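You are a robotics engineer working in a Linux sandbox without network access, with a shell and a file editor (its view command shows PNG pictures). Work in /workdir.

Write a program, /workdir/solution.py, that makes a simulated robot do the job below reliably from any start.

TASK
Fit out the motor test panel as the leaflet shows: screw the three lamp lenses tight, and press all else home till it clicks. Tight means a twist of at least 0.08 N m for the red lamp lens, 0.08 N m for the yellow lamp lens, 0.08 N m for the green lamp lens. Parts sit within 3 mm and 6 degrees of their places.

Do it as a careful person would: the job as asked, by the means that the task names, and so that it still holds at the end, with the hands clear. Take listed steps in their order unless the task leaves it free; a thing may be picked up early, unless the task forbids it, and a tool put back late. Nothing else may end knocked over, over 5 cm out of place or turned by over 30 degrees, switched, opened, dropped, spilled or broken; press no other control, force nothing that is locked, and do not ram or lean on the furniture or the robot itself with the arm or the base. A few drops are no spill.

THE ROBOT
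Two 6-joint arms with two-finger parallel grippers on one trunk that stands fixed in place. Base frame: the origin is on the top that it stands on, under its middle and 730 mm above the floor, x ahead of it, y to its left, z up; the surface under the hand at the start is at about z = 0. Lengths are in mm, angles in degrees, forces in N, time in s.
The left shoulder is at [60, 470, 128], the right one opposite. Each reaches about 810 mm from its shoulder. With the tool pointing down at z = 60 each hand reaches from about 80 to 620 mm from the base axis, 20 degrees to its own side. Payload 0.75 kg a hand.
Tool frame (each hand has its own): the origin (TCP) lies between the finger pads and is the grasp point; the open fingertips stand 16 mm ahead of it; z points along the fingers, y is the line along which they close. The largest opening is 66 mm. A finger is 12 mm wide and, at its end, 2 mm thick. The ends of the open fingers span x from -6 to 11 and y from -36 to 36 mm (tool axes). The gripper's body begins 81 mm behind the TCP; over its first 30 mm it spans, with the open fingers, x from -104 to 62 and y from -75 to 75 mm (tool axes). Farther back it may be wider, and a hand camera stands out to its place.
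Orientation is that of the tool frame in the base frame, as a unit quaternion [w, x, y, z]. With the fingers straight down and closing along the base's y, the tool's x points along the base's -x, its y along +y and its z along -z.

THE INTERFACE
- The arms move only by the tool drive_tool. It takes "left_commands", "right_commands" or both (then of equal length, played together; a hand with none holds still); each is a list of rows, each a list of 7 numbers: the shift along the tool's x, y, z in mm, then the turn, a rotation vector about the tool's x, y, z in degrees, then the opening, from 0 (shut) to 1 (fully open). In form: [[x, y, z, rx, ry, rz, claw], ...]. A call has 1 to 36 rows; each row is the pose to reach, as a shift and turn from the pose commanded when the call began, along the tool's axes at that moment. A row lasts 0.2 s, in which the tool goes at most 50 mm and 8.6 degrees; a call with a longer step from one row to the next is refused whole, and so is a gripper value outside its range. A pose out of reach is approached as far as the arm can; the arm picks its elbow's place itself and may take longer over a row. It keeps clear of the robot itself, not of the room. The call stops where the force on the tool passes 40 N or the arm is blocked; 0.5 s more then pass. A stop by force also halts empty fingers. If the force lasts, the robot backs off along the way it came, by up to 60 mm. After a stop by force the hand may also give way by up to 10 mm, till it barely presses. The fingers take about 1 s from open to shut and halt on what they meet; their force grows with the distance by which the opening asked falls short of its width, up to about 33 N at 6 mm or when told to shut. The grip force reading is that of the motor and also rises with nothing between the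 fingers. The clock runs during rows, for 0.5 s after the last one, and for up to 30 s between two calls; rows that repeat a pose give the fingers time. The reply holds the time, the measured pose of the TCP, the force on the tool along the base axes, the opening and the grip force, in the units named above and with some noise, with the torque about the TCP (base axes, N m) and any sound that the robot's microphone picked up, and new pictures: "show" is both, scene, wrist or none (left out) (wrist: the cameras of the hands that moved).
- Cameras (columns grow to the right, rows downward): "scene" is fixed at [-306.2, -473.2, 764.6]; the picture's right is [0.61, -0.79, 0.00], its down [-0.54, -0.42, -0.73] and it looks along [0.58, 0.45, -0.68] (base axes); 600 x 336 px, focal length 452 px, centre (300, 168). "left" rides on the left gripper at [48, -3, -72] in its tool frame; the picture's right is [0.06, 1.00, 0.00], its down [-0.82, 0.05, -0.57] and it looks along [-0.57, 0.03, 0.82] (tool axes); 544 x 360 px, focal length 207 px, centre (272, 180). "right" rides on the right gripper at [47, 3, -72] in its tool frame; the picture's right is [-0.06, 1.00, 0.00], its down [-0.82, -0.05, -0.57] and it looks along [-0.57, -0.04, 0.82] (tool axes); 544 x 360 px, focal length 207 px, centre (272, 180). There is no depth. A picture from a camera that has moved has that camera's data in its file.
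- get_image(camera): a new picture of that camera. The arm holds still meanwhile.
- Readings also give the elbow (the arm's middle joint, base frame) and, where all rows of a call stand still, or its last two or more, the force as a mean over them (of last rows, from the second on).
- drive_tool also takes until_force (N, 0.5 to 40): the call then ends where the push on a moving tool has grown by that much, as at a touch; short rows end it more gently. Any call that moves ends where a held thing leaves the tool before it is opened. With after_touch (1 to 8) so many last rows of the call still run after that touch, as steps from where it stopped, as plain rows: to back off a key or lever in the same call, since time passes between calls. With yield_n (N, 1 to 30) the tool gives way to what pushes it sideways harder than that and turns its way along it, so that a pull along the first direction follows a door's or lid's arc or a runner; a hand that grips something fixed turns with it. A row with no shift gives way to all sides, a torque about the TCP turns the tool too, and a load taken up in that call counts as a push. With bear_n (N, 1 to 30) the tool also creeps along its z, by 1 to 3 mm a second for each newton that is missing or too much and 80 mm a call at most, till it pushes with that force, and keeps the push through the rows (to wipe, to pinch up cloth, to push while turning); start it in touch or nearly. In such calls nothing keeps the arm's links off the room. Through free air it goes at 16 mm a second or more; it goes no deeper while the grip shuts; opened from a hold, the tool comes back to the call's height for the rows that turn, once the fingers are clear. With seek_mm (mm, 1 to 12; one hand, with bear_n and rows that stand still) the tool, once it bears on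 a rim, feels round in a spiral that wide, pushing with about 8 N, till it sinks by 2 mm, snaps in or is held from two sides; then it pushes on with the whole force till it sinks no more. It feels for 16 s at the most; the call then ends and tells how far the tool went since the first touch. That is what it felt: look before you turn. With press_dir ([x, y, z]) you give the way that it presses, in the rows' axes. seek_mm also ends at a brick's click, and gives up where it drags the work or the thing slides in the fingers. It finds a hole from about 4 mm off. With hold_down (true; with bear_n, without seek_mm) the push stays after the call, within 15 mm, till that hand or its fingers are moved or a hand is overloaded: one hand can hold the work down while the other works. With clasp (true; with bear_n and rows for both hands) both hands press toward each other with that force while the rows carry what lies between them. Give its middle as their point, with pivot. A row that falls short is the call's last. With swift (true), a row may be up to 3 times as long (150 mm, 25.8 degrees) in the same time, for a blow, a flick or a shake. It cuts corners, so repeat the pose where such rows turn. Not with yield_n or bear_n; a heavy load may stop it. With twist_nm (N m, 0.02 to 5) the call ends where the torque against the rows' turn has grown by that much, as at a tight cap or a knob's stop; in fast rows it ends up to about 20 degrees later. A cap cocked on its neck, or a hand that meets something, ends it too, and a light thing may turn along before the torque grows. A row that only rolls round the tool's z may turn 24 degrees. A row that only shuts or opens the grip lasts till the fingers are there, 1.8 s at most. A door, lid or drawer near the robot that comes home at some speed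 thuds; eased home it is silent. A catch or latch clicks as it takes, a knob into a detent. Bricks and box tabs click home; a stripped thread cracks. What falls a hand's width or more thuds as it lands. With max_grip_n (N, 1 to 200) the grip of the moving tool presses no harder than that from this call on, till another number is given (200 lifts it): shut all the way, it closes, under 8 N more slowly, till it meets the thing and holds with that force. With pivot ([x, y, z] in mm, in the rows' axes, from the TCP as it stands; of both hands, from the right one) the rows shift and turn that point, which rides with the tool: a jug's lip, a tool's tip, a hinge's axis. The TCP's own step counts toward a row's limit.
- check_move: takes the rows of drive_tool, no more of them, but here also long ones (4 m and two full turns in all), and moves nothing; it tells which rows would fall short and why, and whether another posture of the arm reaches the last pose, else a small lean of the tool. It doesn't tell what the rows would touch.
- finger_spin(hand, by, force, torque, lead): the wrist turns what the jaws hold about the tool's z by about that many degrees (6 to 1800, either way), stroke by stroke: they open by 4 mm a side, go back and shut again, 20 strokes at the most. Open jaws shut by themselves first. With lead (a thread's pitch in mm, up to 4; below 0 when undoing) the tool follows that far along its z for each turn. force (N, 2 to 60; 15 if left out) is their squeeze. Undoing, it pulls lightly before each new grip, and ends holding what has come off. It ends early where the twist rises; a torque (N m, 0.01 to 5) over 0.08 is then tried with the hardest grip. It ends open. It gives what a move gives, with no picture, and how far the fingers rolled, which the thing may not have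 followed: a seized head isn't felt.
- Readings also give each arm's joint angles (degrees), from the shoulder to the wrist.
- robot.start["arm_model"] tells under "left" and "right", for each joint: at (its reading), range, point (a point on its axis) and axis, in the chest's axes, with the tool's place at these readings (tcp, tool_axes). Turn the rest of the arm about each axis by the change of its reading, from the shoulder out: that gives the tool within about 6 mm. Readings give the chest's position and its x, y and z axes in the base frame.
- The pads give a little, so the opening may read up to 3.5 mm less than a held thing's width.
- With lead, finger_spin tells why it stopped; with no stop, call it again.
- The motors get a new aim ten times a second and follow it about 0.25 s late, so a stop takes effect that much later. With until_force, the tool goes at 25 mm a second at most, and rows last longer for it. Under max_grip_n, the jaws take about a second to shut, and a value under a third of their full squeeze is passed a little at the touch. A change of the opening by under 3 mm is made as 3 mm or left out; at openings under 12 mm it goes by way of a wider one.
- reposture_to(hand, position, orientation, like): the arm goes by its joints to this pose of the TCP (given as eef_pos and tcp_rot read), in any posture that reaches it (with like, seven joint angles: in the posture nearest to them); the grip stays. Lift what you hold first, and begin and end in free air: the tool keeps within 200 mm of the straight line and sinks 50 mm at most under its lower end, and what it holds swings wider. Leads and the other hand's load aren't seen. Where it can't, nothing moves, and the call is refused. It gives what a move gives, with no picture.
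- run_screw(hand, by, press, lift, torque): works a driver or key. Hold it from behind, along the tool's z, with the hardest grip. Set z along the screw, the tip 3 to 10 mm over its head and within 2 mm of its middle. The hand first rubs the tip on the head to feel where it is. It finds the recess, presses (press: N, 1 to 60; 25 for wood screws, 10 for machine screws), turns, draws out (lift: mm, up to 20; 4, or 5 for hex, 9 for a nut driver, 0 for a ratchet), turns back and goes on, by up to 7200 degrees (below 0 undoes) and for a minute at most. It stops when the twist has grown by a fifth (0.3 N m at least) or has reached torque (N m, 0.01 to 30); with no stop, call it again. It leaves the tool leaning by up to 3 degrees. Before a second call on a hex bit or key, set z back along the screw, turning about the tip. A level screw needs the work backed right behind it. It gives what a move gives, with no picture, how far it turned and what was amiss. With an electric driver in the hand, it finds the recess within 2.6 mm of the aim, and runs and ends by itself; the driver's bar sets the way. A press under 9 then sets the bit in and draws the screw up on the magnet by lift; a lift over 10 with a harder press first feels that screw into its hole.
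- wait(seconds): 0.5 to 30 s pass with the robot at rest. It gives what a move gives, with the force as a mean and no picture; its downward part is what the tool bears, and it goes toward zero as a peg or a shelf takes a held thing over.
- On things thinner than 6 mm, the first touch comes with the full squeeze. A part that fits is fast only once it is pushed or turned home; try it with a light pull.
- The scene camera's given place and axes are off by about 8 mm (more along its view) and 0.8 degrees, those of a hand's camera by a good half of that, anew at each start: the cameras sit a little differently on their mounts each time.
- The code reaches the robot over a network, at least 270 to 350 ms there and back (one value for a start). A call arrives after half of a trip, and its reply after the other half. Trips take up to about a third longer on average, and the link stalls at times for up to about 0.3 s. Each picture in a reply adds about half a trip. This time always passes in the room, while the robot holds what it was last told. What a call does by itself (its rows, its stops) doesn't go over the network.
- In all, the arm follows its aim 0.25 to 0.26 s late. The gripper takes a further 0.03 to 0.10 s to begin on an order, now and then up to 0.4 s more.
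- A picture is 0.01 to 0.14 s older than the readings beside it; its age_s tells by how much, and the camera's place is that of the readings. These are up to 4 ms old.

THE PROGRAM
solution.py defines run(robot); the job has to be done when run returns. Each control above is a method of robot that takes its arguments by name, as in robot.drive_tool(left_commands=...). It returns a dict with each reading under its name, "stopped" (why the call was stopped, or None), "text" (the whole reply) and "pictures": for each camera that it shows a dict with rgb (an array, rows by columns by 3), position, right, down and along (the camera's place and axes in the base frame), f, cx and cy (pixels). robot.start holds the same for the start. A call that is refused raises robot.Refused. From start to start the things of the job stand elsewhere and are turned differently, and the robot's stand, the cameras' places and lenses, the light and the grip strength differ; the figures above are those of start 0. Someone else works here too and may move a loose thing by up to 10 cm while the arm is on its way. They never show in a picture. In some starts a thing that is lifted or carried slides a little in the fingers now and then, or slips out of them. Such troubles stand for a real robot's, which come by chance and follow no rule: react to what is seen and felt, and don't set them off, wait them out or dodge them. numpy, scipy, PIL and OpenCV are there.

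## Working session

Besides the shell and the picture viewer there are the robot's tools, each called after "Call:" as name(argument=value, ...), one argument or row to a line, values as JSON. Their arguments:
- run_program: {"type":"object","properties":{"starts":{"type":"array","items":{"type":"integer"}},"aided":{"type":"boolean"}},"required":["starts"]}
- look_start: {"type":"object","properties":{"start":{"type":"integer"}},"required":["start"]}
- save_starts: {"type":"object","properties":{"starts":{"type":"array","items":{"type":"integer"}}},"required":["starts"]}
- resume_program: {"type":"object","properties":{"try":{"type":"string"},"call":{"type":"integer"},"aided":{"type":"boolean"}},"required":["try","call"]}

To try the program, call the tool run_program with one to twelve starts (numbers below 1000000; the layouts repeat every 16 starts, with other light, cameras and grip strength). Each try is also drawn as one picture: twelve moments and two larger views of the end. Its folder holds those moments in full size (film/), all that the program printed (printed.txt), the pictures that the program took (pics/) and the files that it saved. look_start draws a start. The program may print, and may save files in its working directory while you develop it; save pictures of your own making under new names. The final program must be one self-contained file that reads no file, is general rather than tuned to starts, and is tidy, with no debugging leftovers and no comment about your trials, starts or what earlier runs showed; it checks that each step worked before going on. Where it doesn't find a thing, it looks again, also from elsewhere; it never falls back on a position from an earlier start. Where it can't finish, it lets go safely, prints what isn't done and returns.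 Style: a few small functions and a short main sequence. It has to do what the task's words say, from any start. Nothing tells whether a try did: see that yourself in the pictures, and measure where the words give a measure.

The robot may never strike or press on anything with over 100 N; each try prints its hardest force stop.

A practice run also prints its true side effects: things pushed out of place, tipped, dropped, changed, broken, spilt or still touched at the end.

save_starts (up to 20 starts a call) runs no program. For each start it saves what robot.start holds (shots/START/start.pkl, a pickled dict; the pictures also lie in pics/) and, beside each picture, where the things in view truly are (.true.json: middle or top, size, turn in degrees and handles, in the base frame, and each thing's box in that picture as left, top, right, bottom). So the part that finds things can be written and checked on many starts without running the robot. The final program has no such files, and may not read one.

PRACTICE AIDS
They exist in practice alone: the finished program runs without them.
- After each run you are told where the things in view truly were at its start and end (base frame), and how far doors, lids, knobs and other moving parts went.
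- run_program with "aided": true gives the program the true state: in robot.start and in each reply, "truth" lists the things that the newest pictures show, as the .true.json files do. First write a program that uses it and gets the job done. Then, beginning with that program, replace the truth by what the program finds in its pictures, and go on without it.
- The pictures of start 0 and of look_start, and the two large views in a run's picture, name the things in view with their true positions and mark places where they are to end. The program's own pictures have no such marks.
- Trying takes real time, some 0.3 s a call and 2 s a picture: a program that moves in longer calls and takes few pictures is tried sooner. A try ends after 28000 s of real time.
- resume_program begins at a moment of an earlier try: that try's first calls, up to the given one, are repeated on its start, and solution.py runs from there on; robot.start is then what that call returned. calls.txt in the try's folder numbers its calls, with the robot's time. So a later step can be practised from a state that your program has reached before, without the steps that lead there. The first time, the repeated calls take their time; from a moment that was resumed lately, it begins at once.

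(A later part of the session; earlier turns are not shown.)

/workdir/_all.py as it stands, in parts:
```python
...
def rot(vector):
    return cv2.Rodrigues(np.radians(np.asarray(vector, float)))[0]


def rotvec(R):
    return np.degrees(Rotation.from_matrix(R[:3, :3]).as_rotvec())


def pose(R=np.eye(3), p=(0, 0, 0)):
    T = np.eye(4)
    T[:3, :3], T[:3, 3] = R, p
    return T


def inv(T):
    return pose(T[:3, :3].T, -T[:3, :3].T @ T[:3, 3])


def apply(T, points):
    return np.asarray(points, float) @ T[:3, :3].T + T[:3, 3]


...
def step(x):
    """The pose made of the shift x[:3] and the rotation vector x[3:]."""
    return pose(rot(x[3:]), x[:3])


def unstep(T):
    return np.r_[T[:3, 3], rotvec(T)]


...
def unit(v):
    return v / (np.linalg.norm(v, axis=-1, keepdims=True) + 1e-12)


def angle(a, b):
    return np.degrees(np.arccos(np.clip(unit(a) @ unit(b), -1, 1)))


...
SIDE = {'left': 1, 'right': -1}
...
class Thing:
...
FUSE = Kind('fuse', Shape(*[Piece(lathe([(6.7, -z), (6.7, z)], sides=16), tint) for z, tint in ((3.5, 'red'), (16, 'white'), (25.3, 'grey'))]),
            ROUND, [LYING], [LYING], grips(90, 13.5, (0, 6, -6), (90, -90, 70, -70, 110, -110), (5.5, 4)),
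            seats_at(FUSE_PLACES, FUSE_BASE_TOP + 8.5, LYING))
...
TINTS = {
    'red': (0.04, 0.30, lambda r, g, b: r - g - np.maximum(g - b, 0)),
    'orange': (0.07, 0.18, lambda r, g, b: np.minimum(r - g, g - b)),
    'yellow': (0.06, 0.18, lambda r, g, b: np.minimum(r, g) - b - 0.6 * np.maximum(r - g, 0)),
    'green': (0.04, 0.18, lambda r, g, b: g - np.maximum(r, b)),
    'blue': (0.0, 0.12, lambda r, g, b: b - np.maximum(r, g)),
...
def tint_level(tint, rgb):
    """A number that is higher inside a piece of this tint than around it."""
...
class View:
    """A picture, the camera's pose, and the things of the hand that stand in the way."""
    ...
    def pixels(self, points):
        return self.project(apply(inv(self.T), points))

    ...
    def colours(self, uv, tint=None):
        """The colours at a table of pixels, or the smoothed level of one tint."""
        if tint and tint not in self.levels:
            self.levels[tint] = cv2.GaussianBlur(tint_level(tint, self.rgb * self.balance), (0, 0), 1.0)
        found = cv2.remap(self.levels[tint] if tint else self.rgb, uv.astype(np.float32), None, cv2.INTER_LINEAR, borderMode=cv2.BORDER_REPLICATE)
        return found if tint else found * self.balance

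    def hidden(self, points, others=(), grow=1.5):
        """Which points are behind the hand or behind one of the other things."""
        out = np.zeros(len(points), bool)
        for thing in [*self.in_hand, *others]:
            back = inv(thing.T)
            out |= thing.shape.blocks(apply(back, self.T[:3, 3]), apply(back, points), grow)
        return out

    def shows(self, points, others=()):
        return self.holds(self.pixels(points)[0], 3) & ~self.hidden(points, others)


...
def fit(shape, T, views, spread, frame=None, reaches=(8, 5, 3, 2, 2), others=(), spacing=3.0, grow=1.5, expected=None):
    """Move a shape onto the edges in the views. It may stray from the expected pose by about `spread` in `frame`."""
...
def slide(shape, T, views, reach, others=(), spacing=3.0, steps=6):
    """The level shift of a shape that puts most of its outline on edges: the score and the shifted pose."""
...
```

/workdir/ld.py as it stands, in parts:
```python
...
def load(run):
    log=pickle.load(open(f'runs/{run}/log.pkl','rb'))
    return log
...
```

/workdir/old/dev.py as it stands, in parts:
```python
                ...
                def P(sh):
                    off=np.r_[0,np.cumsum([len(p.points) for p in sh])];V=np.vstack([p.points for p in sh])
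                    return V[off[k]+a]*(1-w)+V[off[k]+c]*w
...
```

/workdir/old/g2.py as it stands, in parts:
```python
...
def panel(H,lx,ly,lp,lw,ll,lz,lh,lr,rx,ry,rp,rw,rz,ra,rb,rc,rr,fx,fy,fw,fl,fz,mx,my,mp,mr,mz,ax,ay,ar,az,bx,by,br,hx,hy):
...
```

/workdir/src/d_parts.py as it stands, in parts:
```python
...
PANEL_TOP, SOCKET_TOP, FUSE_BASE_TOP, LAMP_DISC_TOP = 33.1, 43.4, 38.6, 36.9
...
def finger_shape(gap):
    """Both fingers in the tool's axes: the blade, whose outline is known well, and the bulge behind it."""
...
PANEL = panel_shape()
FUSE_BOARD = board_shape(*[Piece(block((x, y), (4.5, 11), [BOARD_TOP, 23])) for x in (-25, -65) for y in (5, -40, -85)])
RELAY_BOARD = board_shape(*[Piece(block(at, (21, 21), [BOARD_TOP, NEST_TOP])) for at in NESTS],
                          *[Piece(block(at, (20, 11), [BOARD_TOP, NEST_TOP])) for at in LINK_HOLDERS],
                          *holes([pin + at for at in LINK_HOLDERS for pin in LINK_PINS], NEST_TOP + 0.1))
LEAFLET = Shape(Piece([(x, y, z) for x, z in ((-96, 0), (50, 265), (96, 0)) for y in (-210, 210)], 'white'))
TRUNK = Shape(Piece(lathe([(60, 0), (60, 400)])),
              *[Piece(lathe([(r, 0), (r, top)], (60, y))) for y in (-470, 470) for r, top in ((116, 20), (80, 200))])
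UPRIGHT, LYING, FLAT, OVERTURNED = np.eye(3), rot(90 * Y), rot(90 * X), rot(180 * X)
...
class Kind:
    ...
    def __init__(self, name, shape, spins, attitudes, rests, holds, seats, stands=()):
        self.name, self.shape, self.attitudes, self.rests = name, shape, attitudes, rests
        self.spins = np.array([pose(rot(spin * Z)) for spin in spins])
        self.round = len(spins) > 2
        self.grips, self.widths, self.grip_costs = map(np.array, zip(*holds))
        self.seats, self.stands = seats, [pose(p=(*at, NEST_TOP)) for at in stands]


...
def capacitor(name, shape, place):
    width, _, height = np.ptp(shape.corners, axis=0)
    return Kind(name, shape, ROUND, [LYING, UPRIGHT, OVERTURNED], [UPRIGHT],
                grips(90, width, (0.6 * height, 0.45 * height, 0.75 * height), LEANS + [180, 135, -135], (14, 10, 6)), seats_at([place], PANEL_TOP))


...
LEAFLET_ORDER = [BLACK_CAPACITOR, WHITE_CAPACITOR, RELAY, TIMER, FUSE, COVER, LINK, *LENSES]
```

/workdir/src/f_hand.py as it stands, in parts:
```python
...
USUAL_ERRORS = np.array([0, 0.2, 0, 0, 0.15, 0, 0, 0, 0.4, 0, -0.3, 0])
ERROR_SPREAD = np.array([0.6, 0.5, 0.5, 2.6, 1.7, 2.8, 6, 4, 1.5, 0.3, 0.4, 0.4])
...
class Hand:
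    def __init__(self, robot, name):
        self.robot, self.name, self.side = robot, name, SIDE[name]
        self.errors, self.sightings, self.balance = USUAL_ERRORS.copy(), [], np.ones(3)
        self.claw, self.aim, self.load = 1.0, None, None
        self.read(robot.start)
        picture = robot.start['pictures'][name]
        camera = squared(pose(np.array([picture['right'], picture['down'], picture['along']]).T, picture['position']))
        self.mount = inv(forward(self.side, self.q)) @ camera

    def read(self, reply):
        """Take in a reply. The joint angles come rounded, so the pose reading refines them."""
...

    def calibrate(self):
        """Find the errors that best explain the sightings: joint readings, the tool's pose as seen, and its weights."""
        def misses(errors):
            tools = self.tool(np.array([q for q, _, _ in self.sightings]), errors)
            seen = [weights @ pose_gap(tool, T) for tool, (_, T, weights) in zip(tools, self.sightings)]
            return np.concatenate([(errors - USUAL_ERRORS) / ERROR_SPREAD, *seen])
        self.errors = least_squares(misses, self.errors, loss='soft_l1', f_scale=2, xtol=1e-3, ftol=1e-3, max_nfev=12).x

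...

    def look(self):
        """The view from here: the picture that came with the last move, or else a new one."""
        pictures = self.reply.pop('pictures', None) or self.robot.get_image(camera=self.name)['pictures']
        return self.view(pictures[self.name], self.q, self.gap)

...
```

View /workdir/v/a.png

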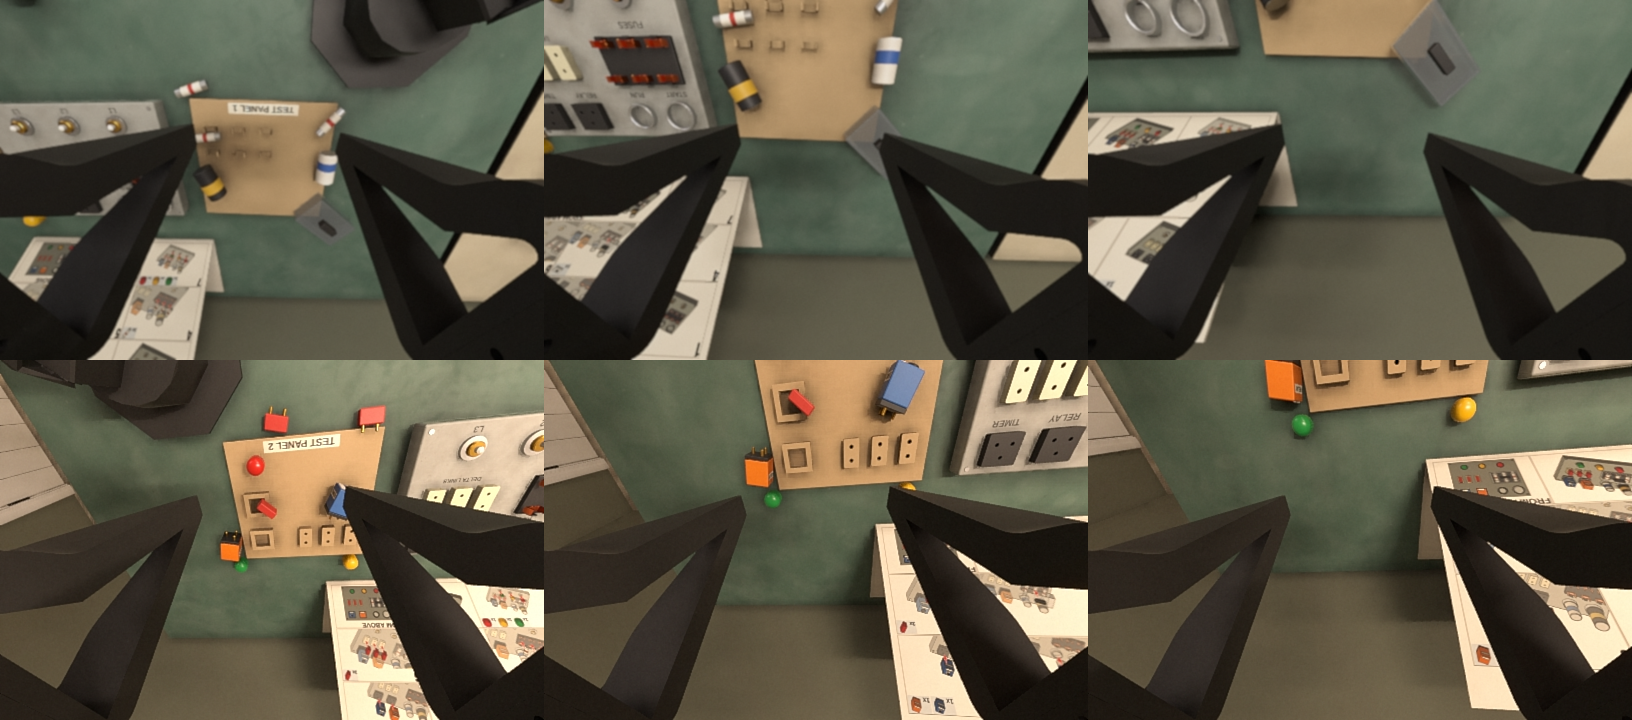

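```bash
cd /workdir && python3 - <<'E'
import re
s=open('src/f_hand.py').read()
a=s.index("    def calibrate(self):");b=s.index("    def look(self):")
s=s[:a]+'''    def find_mount(self, views):
        """Find how the camera truly sits on the hand, from where the fingers show in its pictures."""
        bare, fingers = [View(view.picture, self.mount) for view in views], finger_shape(round(views[0].gap))
        tries = [fit(fingers, pose(p=self.mount[:3, :3] @ (a, b, 0)), bare, (3, 3, 6, 0.3, 0.3, 0.3), self.mount, (16, 12, 8, 5, 3, 2),
                     spacing=8, expected=np.eye(4)) for a, b in ((0, 0), (4, 4), (4, -4), (-4, 4), (-4, -4))]
        self.mount = inv(max(tries, key=lambda found: found.match).T) @ self.mount

    def view(self, picture, q, gap):
        tool = self.tool(q)
        view = View(picture, tool @ self.mount, [Thing(finger_shape(round(gap)), tool)], self.balance)
        view.hand, view.q, view.gap = self, q, gap
        return view

    def renewed(self, view):
        """An earlier view, placed by what is now known about the arm."""
        return self.view(view.picture, view.q, view.gap)

'''+s[b:]
s=s.replace("self.errors, self.sightings, self.balance = USUAL_ERRORS.copy(), [], np.ones(3)","self.errors, self.balance = USUAL_ERRORS, np.ones(3)")
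open('src/f_hand.py','w').write(s)
E
cat > src/g_find.py <<'E'
# ---------------------------------------------------------------- finding things in pictures
def levelled(T):
    """The nearest pose that stands flat on the table."""
    return pose(rot(np.degrees(np.arctan2(T[1, 0], T[0, 0])) * Z), T[:3, 3] * (1, 1, 0))


def hunt(shape, xs, ys, yaws, views, others=()):
    """The likeliest level poses of a large thing, anywhere in these ranges."""
    starts = itertools.product(np.arange(xs[0] + 30, xs[1] + 30, 60), np.arange(ys[0] + 30, ys[1] + 30, 60), yaws)
    slid = [slide(shape, pose(rot(yaw * Z), (x, y, 0)), views, 30, others, spacing=9, steps=7) for x, y, yaw in starts]
    return [T for _, T in sorted(slid, key=lambda tried: -tried[0])[:4]]


def fit_level(shape, guesses, views, others=()):
    tries = [fit(shape, T, views, (15, 15, 0.01, 0.01, 0.01, 6), reaches=(10, 7, 4, 3, 2), others=others, spacing=6, grow=4) for T in guesses]
    return max(tries, key=lambda found: found.score)


def fit_panel(view, guesses, others=()):
    """The panel's pose as this one view has it, however far off the camera's own pose may be."""
    tries = [fit(PANEL, T, [view], (15, 15, 15, 5, 5, 5), view.T, (8, 6, 4, 3, 2, 2), others, 4, 2) for T in guesses]
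    return max(tries, key=lambda found: found.score)


def spots(view, tint, fixtures):
    """Places near the table where the view shows a patch of this tint, each with its area."""
    level = tint_level(tint, cv2.blur(view.rgb, (2, 2)) * view.balance)
    _, _, stats, middles = cv2.connectedComponentsWithStats((level > (0.45 if tint in TINTS else 0.4)).astype(np.uint8))
    rays = np.c_[(middles[1:] - 0.5 - view.centre) / view.f, np.ones(len(middles) - 1)] @ view.T[:3, :3].T
    depth = (20 - view.T[2, 3]) / np.minimum(rays[:, 2], -1e-3)
    places = view.T[:3, 3] + rays * depth[:, None]
    areas = stats[1:, cv2.CC_STAT_AREA] * (depth / view.f) ** 2
    good = (areas > 25) & (areas < 4500) & (unit(rays)[:, 2] < -0.55) & ~view.hidden(places + 6 * Z, fixtures)
    return list(zip(places[good], areas[good]))


def best_views(views, place, others, count):
    """The views that show the surroundings of a place best: from near, from above and with little in the way."""
    ring, ranked = place + [(0, 0, 6), (16, 0, 6), (-16, 0, 6), (0, 16, 6), (0, -16, 6)], []
    for view in views:
        way, shown = view.T[:3, 3] - place, view.shows(ring, others).sum()
        if shown >= 4 and unit(way)[2] > 0.45:
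            ranked.append((np.linalg.norm(way) * (1.8 - 0.16 * shown) / unit(way)[2], view))
    return [view for _, view in sorted(ranked, key=lambda entry: entry[0])[:count]]


def fit_part(kind, T, views, others, spread=(5, 5, 4, 12, 12, 15)):
    return fit(kind.shape, T, views, spread, pose(p=apply(T, kind.shape.middle)), (5, 4, 3, 2, 2), others, 2.5)


def search(kind, place, views, others):
    """The best fit of a part whose tinted piece lies near a place, in whatever way it may be lying."""
    tries = []
    for R in kind.attitudes:
        slid = []
        for yaw in [0] if kind.round and abs(R[2, 2]) > 0.9 else range(0, 360, 20):
            T = pose(rot(yaw * Z) @ R)
            T[:2, 3] = place[:2] - apply(T, kind.shape[0].middle)[:2]
            T[2, 3] = 6 - apply(T, kind.shape.corners)[:, 2].min()
            slid.append(slide(kind.shape, T, views[:2], 9, others, steps=4))
        tries += [fit_part(kind, T, views, others) for _, T in sorted(slid, key=lambda tried: -tried[0])[:3]]
    return max(tries, key=lambda found: found.score)


E
cat > src/h_world.py <<'E'
# ---------------------------------------------------------------- what is known about the bench
class Part(Thing):
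    """A part is 'lost', 'loose', 'held' or, from when it is put on the panel, 'seated'."""

    def __init__(self, kind):
        super().__init__(kind.shape, None)
        self.kind, self.state = kind, 'lost'


class Bench:
    def __init__(self, robot):
        self.hands = [Hand(robot, name) for name in SIDE]
        self.parts = [Part(kind) for kind in LEAFLET_ORDER for _ in kind.seats]
        self.trunk, self.panel, self.leaflet, self.boards = Thing(TRUNK, np.eye(4)), None, None, {}
        self.sightings = []

    def fixtures(self):
        return [thing for thing in (self.trunk, self.panel, self.leaflet, *self.boards.values()) if thing]

    def things(self, *apart):
        return [thing for thing in self.fixtures() + [part for part in self.parts if part.state in ('loose', 'seated')] if thing not in apart]

    def sight(self, view, found):
        """Note how the panel looked from a camera, and so learn how far the arms' readings are off."""
        if found.match < 0.6 or found.count < 120:
            return False
        self.panel = self.panel or Thing(PANEL, levelled(found.T))
        doubt = 2 * np.linalg.inv(found.known + np.eye(6) * 1e-3) + np.diag([0.2] * 3 + [0.06] * 3) ** 2
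        self.sightings.append((view.hand, view.q, self.panel, inv(found.T) @ view.T, np.linalg.cholesky(np.linalg.inv(doubt)).T))
        self.calibrate()
        return True

    def calibrate(self):
        """Find the arms' errors and the panel's place that together explain the sightings best."""
        start = self.panel.T

        def misses(x):
            self.panel.T = start @ step((x[24], x[25], 0, 0, 0, x[26]))
            found = [(x[:24].reshape(2, 12) - USUAL_ERRORS) / ERROR_SPREAD, x[24:] / 100]
            for hand, errors in zip(self.hands, x[:24].reshape(2, 12)):
                hand.errors, own = errors, [sighting for sighting in self.sightings[-60:] + self.sightings[:-60][:24] if sighting[0] is hand]
                if own:
                    _, qs, panels, cameras, weights = zip(*own)
                    off = np.linalg.inv(hand.tool(np.array(qs)) @ hand.mount) @ [panel.T for panel in panels] @ cameras
                    turn = np.degrees(off[:, [2, 0, 1], [1, 2, 0]] - off[:, [1, 2, 0], [2, 0, 1]]) / 2
                    found.append(np.einsum('nij,nj->ni', weights, np.c_[off[:, :3, 3], turn]))
            return np.concatenate([part.ravel() for part in found])

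        first = np.r_[self.hands[0].errors, self.hands[1].errors, 0, 0, 0]
        misses(least_squares(misses, first, loss='soft_l1', f_scale=2, xtol=1e-4, ftol=1e-4, max_nfev=15).x)

    def balance(self, hand, views):
        """Take the colour cast out of a camera's pictures: the bare sheet of the panel is grey."""
        bare = apply(self.panel.T, [(x, y, PANEL_TOP + 3) for x, y in ((-40, -30), (35, -15), (-72, 37), (-72, -37), (40, 5))])
        seen = [view.colours(view.pixels(bare)[0][None])[0][view.shows(bare)] / view.balance for view in views]
        hand.balance = 170 / np.median(np.vstack(seen), 0)

    def find_furniture(self, views):
        """Find the two boards and the leaflet."""
        x, y = self.panel.T[:2, 3]
        for shape, side in ((FUSE_BOARD, 1), (RELAY_BOARD, -1)):
            near = best_views(views, np.array([x, y + side * 300, 10]), [self.trunk, self.panel], 4)
            guesses = hunt(shape, (x - 120, x + 120), sorted((y + side * 220, y + side * 400)), range(-24, 25, 8), near[:2], [self.panel])
            found = fit_level(shape, guesses, near, self.things())
            self.boards[side] = Thing(shape, found.T)
            self.boards[side].found = found
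        near = sorted(views, key=lambda view: -view.shows(np.array([(500, y + k, 30) for k in range(-300, 301, 20)])).sum())[:5]
        found = fit_level(LEAFLET, hunt(LEAFLET, (520, 700), (y - 180, y + 180), (-8, -4, 0, 4, 8), near[:3]), near)
        self.leaflet = Thing(LEAFLET, found.T)
        self.leaflet.found = found

    def find_lost(self, views):
        """Look in these views for the parts whose places aren't known."""
        for tint in {part.shape[0].tint for part in self.parts if part.state == 'lost'}:
            tried = []
            patches = [(place, area, view) for view in views for place, area in spots(view, tint, self.fixtures())]
            for place, area, view in sorted(patches, key=lambda patch: np.linalg.norm(patch[2].T[:3, 3] - patch[0])):
                lost = {part.kind: part for part in self.parts if part.state == 'lost' and part.shape[0].tint == tint}
                near = best_views(views, place, self.fixtures(), 4)
                if not near or view.hidden(place[None] - 8 * Z, self.things(*self.fixtures()), 3) or any(np.linalg.norm(place - old) < 12 for old in tried):
                    continue
                tried.append(place)
                tries = [(search(kind, place, near, self.things()), part) for kind, part in lost.items() if 0.15 < area / kind.patch < 2.5]
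                if tries:
                    found, part = max(tries, key=lambda tried: tried[0].score)
                    if found.match > 0.45:
                        part.T, part.state, part.found = found.T, 'loose', found


E
python3 - <<'E'
s=open('/workdir/src/d_parts.py').read()
s=s.replace("""        self.round = len(spins) > 2
""","""        self.round, self.patch = len(spins) > 2, np.prod(np.sort(np.ptp(shape[0].points, axis=0))[[0, 2]])
""")
s=s.replace("[LYING, UPRIGHT, OVERTURNED], [UPRIGHT],","[LYING, UPRIGHT, OVERTURNED], [UPRIGHT, LYING],")
open('/workdir/src/d_parts.py','w').write(s)
E
cat > t2.py <<'E'
from dev import *
class R: pass
def fake(s):
    L=load('005_start%d'%s);r=R();r.start=dict(L[2]);r.start['pictures']={}
    B=Bench.__new__(Bench);hs=[]
    for h in SIDE:
        r.start=[x for x in L if x['h']==h and x['tag']=='survey'][0];hs.append(Hand(r,h))
    B.hands=hs;B.parts=[Part(kind) for kind in LEAFLET_ORDER for _ in kind.seats];B.trunk, B.panel, B.leaflet, B.boards = Thing(TRUNK, np.eye(4)), None, None, {};B.sightings=[]
    V={}
    for h in hs:
        V[h]=[]
        for x in L:
            if x['h']==h.name and x.get('pictures'):
                h.read(x);v=h.view(x['pictures'][h.name],h.q,h.gap);v.tag=x['tag'];V[h].append(v)
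    return B,V
if __name__=='__main__':
  M=pickle.load(open('mounts.pkl','rb'))
  for s in [16]+list(range(1,12)):
    B,V=fake(s);t0=time.time();truth=pickle.load(open('cache/s%d.pkl'%s,'rb'))['truth'];P=[t['centre'] for t in truth if t['name']=='test panel'][0]
    for h in B.hands:
        h.find_mount([v for v in V[h] if v.gap>60][:4]);print(s,h.name,'mount',unstep(inv(M[s,h.name])@h.mount),end=' ')
    print(round(time.time()-t0,1))
    for h in B.hands:
        v=h.renewed(V[h][4]);t0=time.time()
        f=fit_panel(v,hunt(PANEL,(220,400),(-120,240),(-6,-2,2,6),[v]) if not B.panel else hunt(PANEL,B.panel.T[0,3]+np.array([-60,60]),B.panel.T[1,3]+np.array([-60,60]),(-6,-2,2,6),[v]));ok=B.sight(v,f);print('   first',round(f.match,2),f.count,round(time.time()-t0,1),end=' ')
        ms=[]
        for v in V[h][5:9]:
            if not B.panel: break
            v=h.renewed(v);f=fit_panel(v,[slide(PANEL,B.panel.T,[v],15,spacing=6)[1]]);B.sight(v,f);ms.append(f.match)
        print(np.array(ms),round(time.time()-t0,1),B.panel and unstep(B.panel.T)-[P[0],P[1],0,0,0,0])
    pickle.dump(([h.errors for h in B.hands],[h.mount for h in B.hands],B.panel.T),open('cache/c%d.pkl'%s,'wb'))
E
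python3 t2.py
```

```text
16 left mount [-0.1  -0.12  0.03 -0.06  0.05 -0.02] 16 right mount [ 0.13  0.03 -0.02  0.   -0.1  -0.03] 0.5
   first 0.75 331 1.0 [0.76 0.76 0.76 0.76] 1.6 [4.98 2.02 0.   0.   0.   0.35]
   first 0.84 369 0.6 [0.67 0.78 0.76 0.69] 1.2 [2.57 2.66 0.   0.   0.   0.32]
1 left mount [ 0.    0.12 -0.2   0.05  0.01  0.02] 1 right mount [ 0.    0.05 -0.1   0.01 -0.03 -0.04] 0.5
   first 0.71 294 1.1 [0.75 0.65 0.72 0.63] 1.6 [-3.93 -5.34  0.    0.    0.   -0.86]
   first 0.85 308 0.5 [0.85 0.73 0.67 0.65] 1.1 [ 1.37 -4.8   0.    0.    0.   -0.69]
2 left mount [ 0.06 -0.02  0.   -0.01 -0.03  0.04] 2 right mount [ 0.1   0.04 -0.09  0.01 -0.06 -0.  ] 0.4
   first 0.77 236 1.1 [0.81 0.69 0.83 0.75] 1.5 [-1.03  1.35  0.    0.    0.    0.23]
   first 0.86 398 0.7 [0.81 0.81 0.89 0.88] 1.3 [1.6  2.65 0.   0.   0.   0.5 ]
3 left mount [-0.04  0.02 -0.05 -0.01  0.03  0.01] 3 right mount [ 0.01  0.03 -0.05  0.   -0.03 -0.03] 0.5
   first 0.68 247 1.3 [0.68 0.82 0.8  0.84] 1.8 [3.77 5.31 0.   0.   0.   0.64]
   first 0.74 304 0.7 [0.82 0.82 0.84 0.86] 1.4 [-3.73  2.22  0.    0.    0.    0.19]
4 left mount [-0.04  0.05 -0.19  0.    0.03  0.03] 4 right mount [-0.05 -0.03 -0.14 -0.04  0.02 -0.04] 0.5
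   first 0.58 282 0.9 [] 0.9 None
   first 0.77 382 1.1 [0.85 0.89 0.82 0.88] 1.6 [-10.31   8.81   0.     0.     0.     1.21]
5 left mount [-0.2  -0.02 -0.16 -0.03  0.13 -0.  ] 5 right mount [-0.09  0.13 -0.29  0.03  0.03 -0.03] 0.5
   first 0.74 284 1.0 [0.8  0.75 0.77 0.75] 1.5 [2.62 2.9  0.   0.   0.   0.5 ]
   first 0.8 352 0.5 [0.85 0.82 0.81 0.83] 1.1 [-0.6   2.76  0.    0.    0.    0.3 ]
6 left mount [-0.02  0.03 -0.24 -0.01  0.01  0.04] 6 right mount [ 0.01  0.15 -0.3   0.05 -0.01 -0.02] 0.5
   first 0.73 209 1.1 [0.79 0.76 0.56 0.7 ] 1.5 [-8.3  -2.81  0.    0.    0.   -0.5 ]
   first 0.79 296 0.6 [0.64 0.74 0.73 0.79] 1.1 [-2.48  0.45  0.    0.    0.    0.05]
7 left mount [-0.05 -0.06  0.21 -0.01  0.03  0.02] 7 right mount [-0.09 -0.07  0.17 -0.03  0.04 -0.01] 0.5
   first 0.67 373 1.3 [0.73 0.66 0.81 0.73] 1.9 [-22.29 -14.73   0.     0.     0.    -1.77]
   first 0.81 332 0.6 [0.82 0.86 0.81 0.76] 1.3 [-3.41 -7.89  0.    0.    0.   -0.56]
8 left mount [-0.16 -0.14  0.1  -0.07  0.09 -0.  ] 8 right mount [-0.1  -0.06  0.17 -0.01  0.04 -0.01] 0.5
   first 0.73 312 1.0 [0.84 0.85 0.86 0.83] 1.5 [3.23 5.83 0.   0.   0.   1.05]
   first 0.79 281 0.5 [0.86 0.74 0.84 0.82] 1.0 [-4.51  0.49  0.    0.    0.    0.14]
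9 left mount [-0.13  0.07  0.17  0.11  0.07  0.01] 9 right mount [-0.01  0.01  0.14  0.04 -0.   -0.02] 0.4
   first 0.76 315 1.1 [0.71 0.68 0.7  0.71] 1.6 [ 1.84 -1.98  0.    0.    0.   -0.34]
   first 0.84 359 0.5 [0.74 0.78 0.67 0.73] 1.0 [ 5.03 -0.97  0.    0.    0.   -0.14]
10 left mount [ 0.03 -0.03  0.01 -0.02 -0.03  0.  ] 10 right mount [ 0.11 -0.04  0.04 -0.03 -0.06  0.01] 0.4
   first 0.79 303 0.8 [0.9  0.85 0.79 0.86] 1.3 [-3.5  -0.38  0.    0.    0.   -0.05]
   first 0.96 357 0.6 [0.94 0.93 0.88] 1.0 [0.47 0.56 0.   0.   0.   0.22]
11 left mount [-0.06  0.06 -0.06  0.05  0.02 -0.01] 11 right mount [ 0.11 -0.03 -0.01 -0.03 -0.07 -0.02] 0.4
   first 0.81 404 1.1 [0.8  0.84 0.88 0.85] 1.6 [4.79 1.13 0.   0.   0.   0.16]
   first 0.76 389 0.6 [0.81 0.85 0.87 0.81] 1.2 [ 0.87 -0.03  0.    0.    0.   -0.1 ]
```

```bash
cd /workdir && cat > t3.py <<'E'
from t2 import *
NAMES={'fuse':'cartridge fuse'}
def calibrated(s):
    B,V=fake(s);E,M,PT=pickle.load(open('cache/c%d.pkl'%s,'rb'));B.panel=Thing(PANEL,PT)
    for h,e,m in zip(B.hands,E,M):
        h.errors,h.mount=e,m;B.balance(h,[h.renewed(v) for v in V[h][4:]])
    W=[h.renewed(v) for h in B.hands for v in V[h][:5]]
    truth=pickle.load(open('cache/s%d.pkl'%s,'rb'))['truth'];P=[t['centre'] for t in truth if t['name']=='test panel'][0]
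    G=PT@inv(pose(p=(P[0],P[1],0)))
    for t in truth: t['at']=apply(G,t['centre'])
    return B,W,truth
if __name__=='__main__':
  for s in [int(a) for a in sys.argv[1:]] or [16]+list(range(1,12)):
    B,W,truth=calibrated(s);t0=time.time()
    B.find_furniture(W);print(s,round(time.time()-t0,1),end=' ')
    for n,t in (('fuse board',B.boards[1]),('relay board',B.boards[-1]),('test panel leaflet',B.leaflet)):
        tr=[x for x in truth if x['name']==n]
        print(n[:5],round(t.found.match,2),tr and np.r_[(t.T[:3,3]-tr[0]['at'])[:2],rotvec(t.T)[2]-rotvec(B.panel.T)[2]-tr[0]['yaw']-90].round(1),end=' ')
    t0=time.time();B.find_lost(W);print(round(time.time()-t0,1));o=''
    for p in B.parts:
        if p.state=='lost': o+=' LOST '+p.kind.name;continue
        tr=[x for x in truth if x['name']==NAMES.get(p.kind.name,p.kind.name)]
        if not tr: o+=' ?'+p.kind.name;continue
        t=min(tr,key=lambda x:np.linalg.norm(x['at']-p.middle));e=np.linalg.norm(t['at']-p.middle);tl=angle(p.T[:3,2],Z)
        bad=e>3 or (p.kind is not FUSE and abs(tl-t['tilt'])>12)
        o+=' %.2f'%p.found.match+('(%s e%.0f t%d/%d)'%(p.kind.name,e,tl,t['tilt']) if bad else '')
    print('   ',o)
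E
python3 t3.py
```

```text
16 2.2 fuse  0.78 [ 0.6  0.5 -0. ] relay 0.8 [ 0.7 -0.9  0.1] test  0.53 [ 1.7  0.9 -0.1] 14.0
     0.66 0.90 0.83 0.74(blue timer e4 t91/90) 0.80(fuse e4 t94/0) 0.74(fuse e5 t90/180) 0.76 0.65 0.85 0.76(link plug e4 t90/90) 0.85 0.96 0.89 0.93
1 2.5 fuse  0.74 [-0.   0.1 -0.5] relay 0.87 [ 0.9 -0.3  0.1] test  0.57 [ 1.4 -0.1 -0.2] 12.2
     0.74 0.78 0.78 0.80 0.75(fuse e6 t91/0) 0.70(fuse e4 t91/0) 0.75 0.51 0.81 0.92(link plug e3 t84/90) 0.88 0.76(red lamp lens e3 t90/0) 0.93 0.95
2 2.2 fuse  0.74 [-0.3  0.5 -0. ] relay 0.8 [ 0.7 -0.9  0.1] test  0.65 [ 1.3 -0.   0.7] 10.4
     0.68 0.83 0.75 0.84(blue timer e3 t89/90) 0.70(fuse e4 t89/0) 0.71 0.66 0.80 0.89 0.90(link plug e13 t11/90) 0.81 0.97 0.89(yellow lamp lens e3 t1/0) 0.92
3 2.2 fuse  0.69 [-0.3  0.3 -0.1] relay 0.75 [ 0.5 -0.9 -0.1] test  0.54 [ 2.6  1.4 -0.9] 14.6
     0.75 0.88 0.81 0.75 0.73 0.57 0.76 LOST fuse cover 0.82 0.81 0.74 0.93 0.96 0.84(green lamp lens e5 t87/0)
4 2.1 fuse  0.46 [ 18.  -21.9  -0.7] relay 0.76 [ 0.4 -0.3 -0.2] test  0.38 [ 1.9 -1.3  0.6] 13.2
     0.52(black capacitor e30 t90/90) 0.53(white capacitor e31 t77/79) 0.82 0.84 0.50(fuse e33 t87/0) 0.55(fuse e27 t93/0) 0.49(fuse e26 t94/0) 0.51(fuse cover e34 t12/8) 0.76 0.83 0.89 0.77(red lamp lens e6 t83/0) 0.94 0.86(green lamp lens e7 t4/90)
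5 2.3 fuse  0.89 [0.3 0.  0.1] relay 0.8 [ 0.1 -0.6  0. ] test  0.6 [ 0.8 -1.3  0.3] 14.0
     0.48(black capacitor e11 t94/90) 0.82(white capacitor e5 t85/90) 0.77 0.64 0.78 0.67 0.75 LOST fuse cover 0.82 0.89 0.94 0.99 0.95 0.92
6 2.1 fuse  0.66 [0.3 1.1 0.1] relay 0.83 [-0.  -0.3  0.1] test  0.59 [1.1 1.4 0.4] 13.3
     0.65 0.82 0.68 0.73 0.74 0.68 0.68 0.71 0.84 0.80 0.79 0.98 0.96 0.88(green lamp lens e6 t175/173)
7 2.1 fuse  0.8 [ 1.4  0.6 -0.1] relay 0.78 [0.9 0.1 0.4] test  0.58 [ 1.1 -1.3  0.5] 12.6
     0.83(black capacitor e4 t89/90) 0.84(white capacitor e4 t91/90) 0.86 0.89 0.66 0.61 0.75 0.71 0.79 0.85 0.83 0.97 0.94 0.95
8 2.3 fuse  0.82 [-0.2  0.8  0.6] relay 0.79 [ 0.1 -0.3 -0.1] test  0.71 [ 1.4 -0.5  0.4] 12.2
     0.65 0.80 0.79 0.81 0.80(fuse e6 t89/100) 0.70 0.69 0.77 0.77 0.83 0.77 0.96 0.96 0.93(green lamp lens e6 t1/0)
9 2.1 fuse  0.79 [ 0.5  0.6 -0.3] relay 0.79 [-0.  -0.3  0.4] test  0.64 [ 0.1 -0.2  0. ] 11.3
     0.82 0.89 0.74 0.82(blue timer e4 t90/90) 0.54(fuse e3 t88/0) 0.74(fuse e3 t88/0) 0.75 0.59(fuse cover e588 t10/0) 0.81(link plug e4 t90/92) 0.87 0.90(link plug e3 t95/95) 0.93 0.93 0.84(green lamp lens e5 t88/0)
10 2.3 fuse  0.79 [ 0.5  0.3 -0.3] relay 0.72 [ 0.6 -1.6  0. ] test  0.51 [ 2.   0.7 -0.4] 17.1
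     0.68 0.86 0.81 0.75(blue timer e6 t90/90) 0.73 0.62 0.70 0.89 0.88 0.67 0.86 0.92 0.89(yellow lamp lens e6 t7/90) 0.94(green lamp lens e8 t14/90)
11 2.8 fuse  0.81 [-0.2 -0.  -0.4] relay 0.78 [ 0.3 -0.7 -0. ] test  0.64 [ 2.  -0.8 -0.4] 20.3
     0.75 0.84 0.90 0.85 0.65 0.62 0.78 LOST fuse cover 0.77(link plug e3 t109/100) 0.89 0.73 0.81 0.96(yellow lamp lens e3 t2/0) 0.95(green lamp lens e6 t85/90)
```

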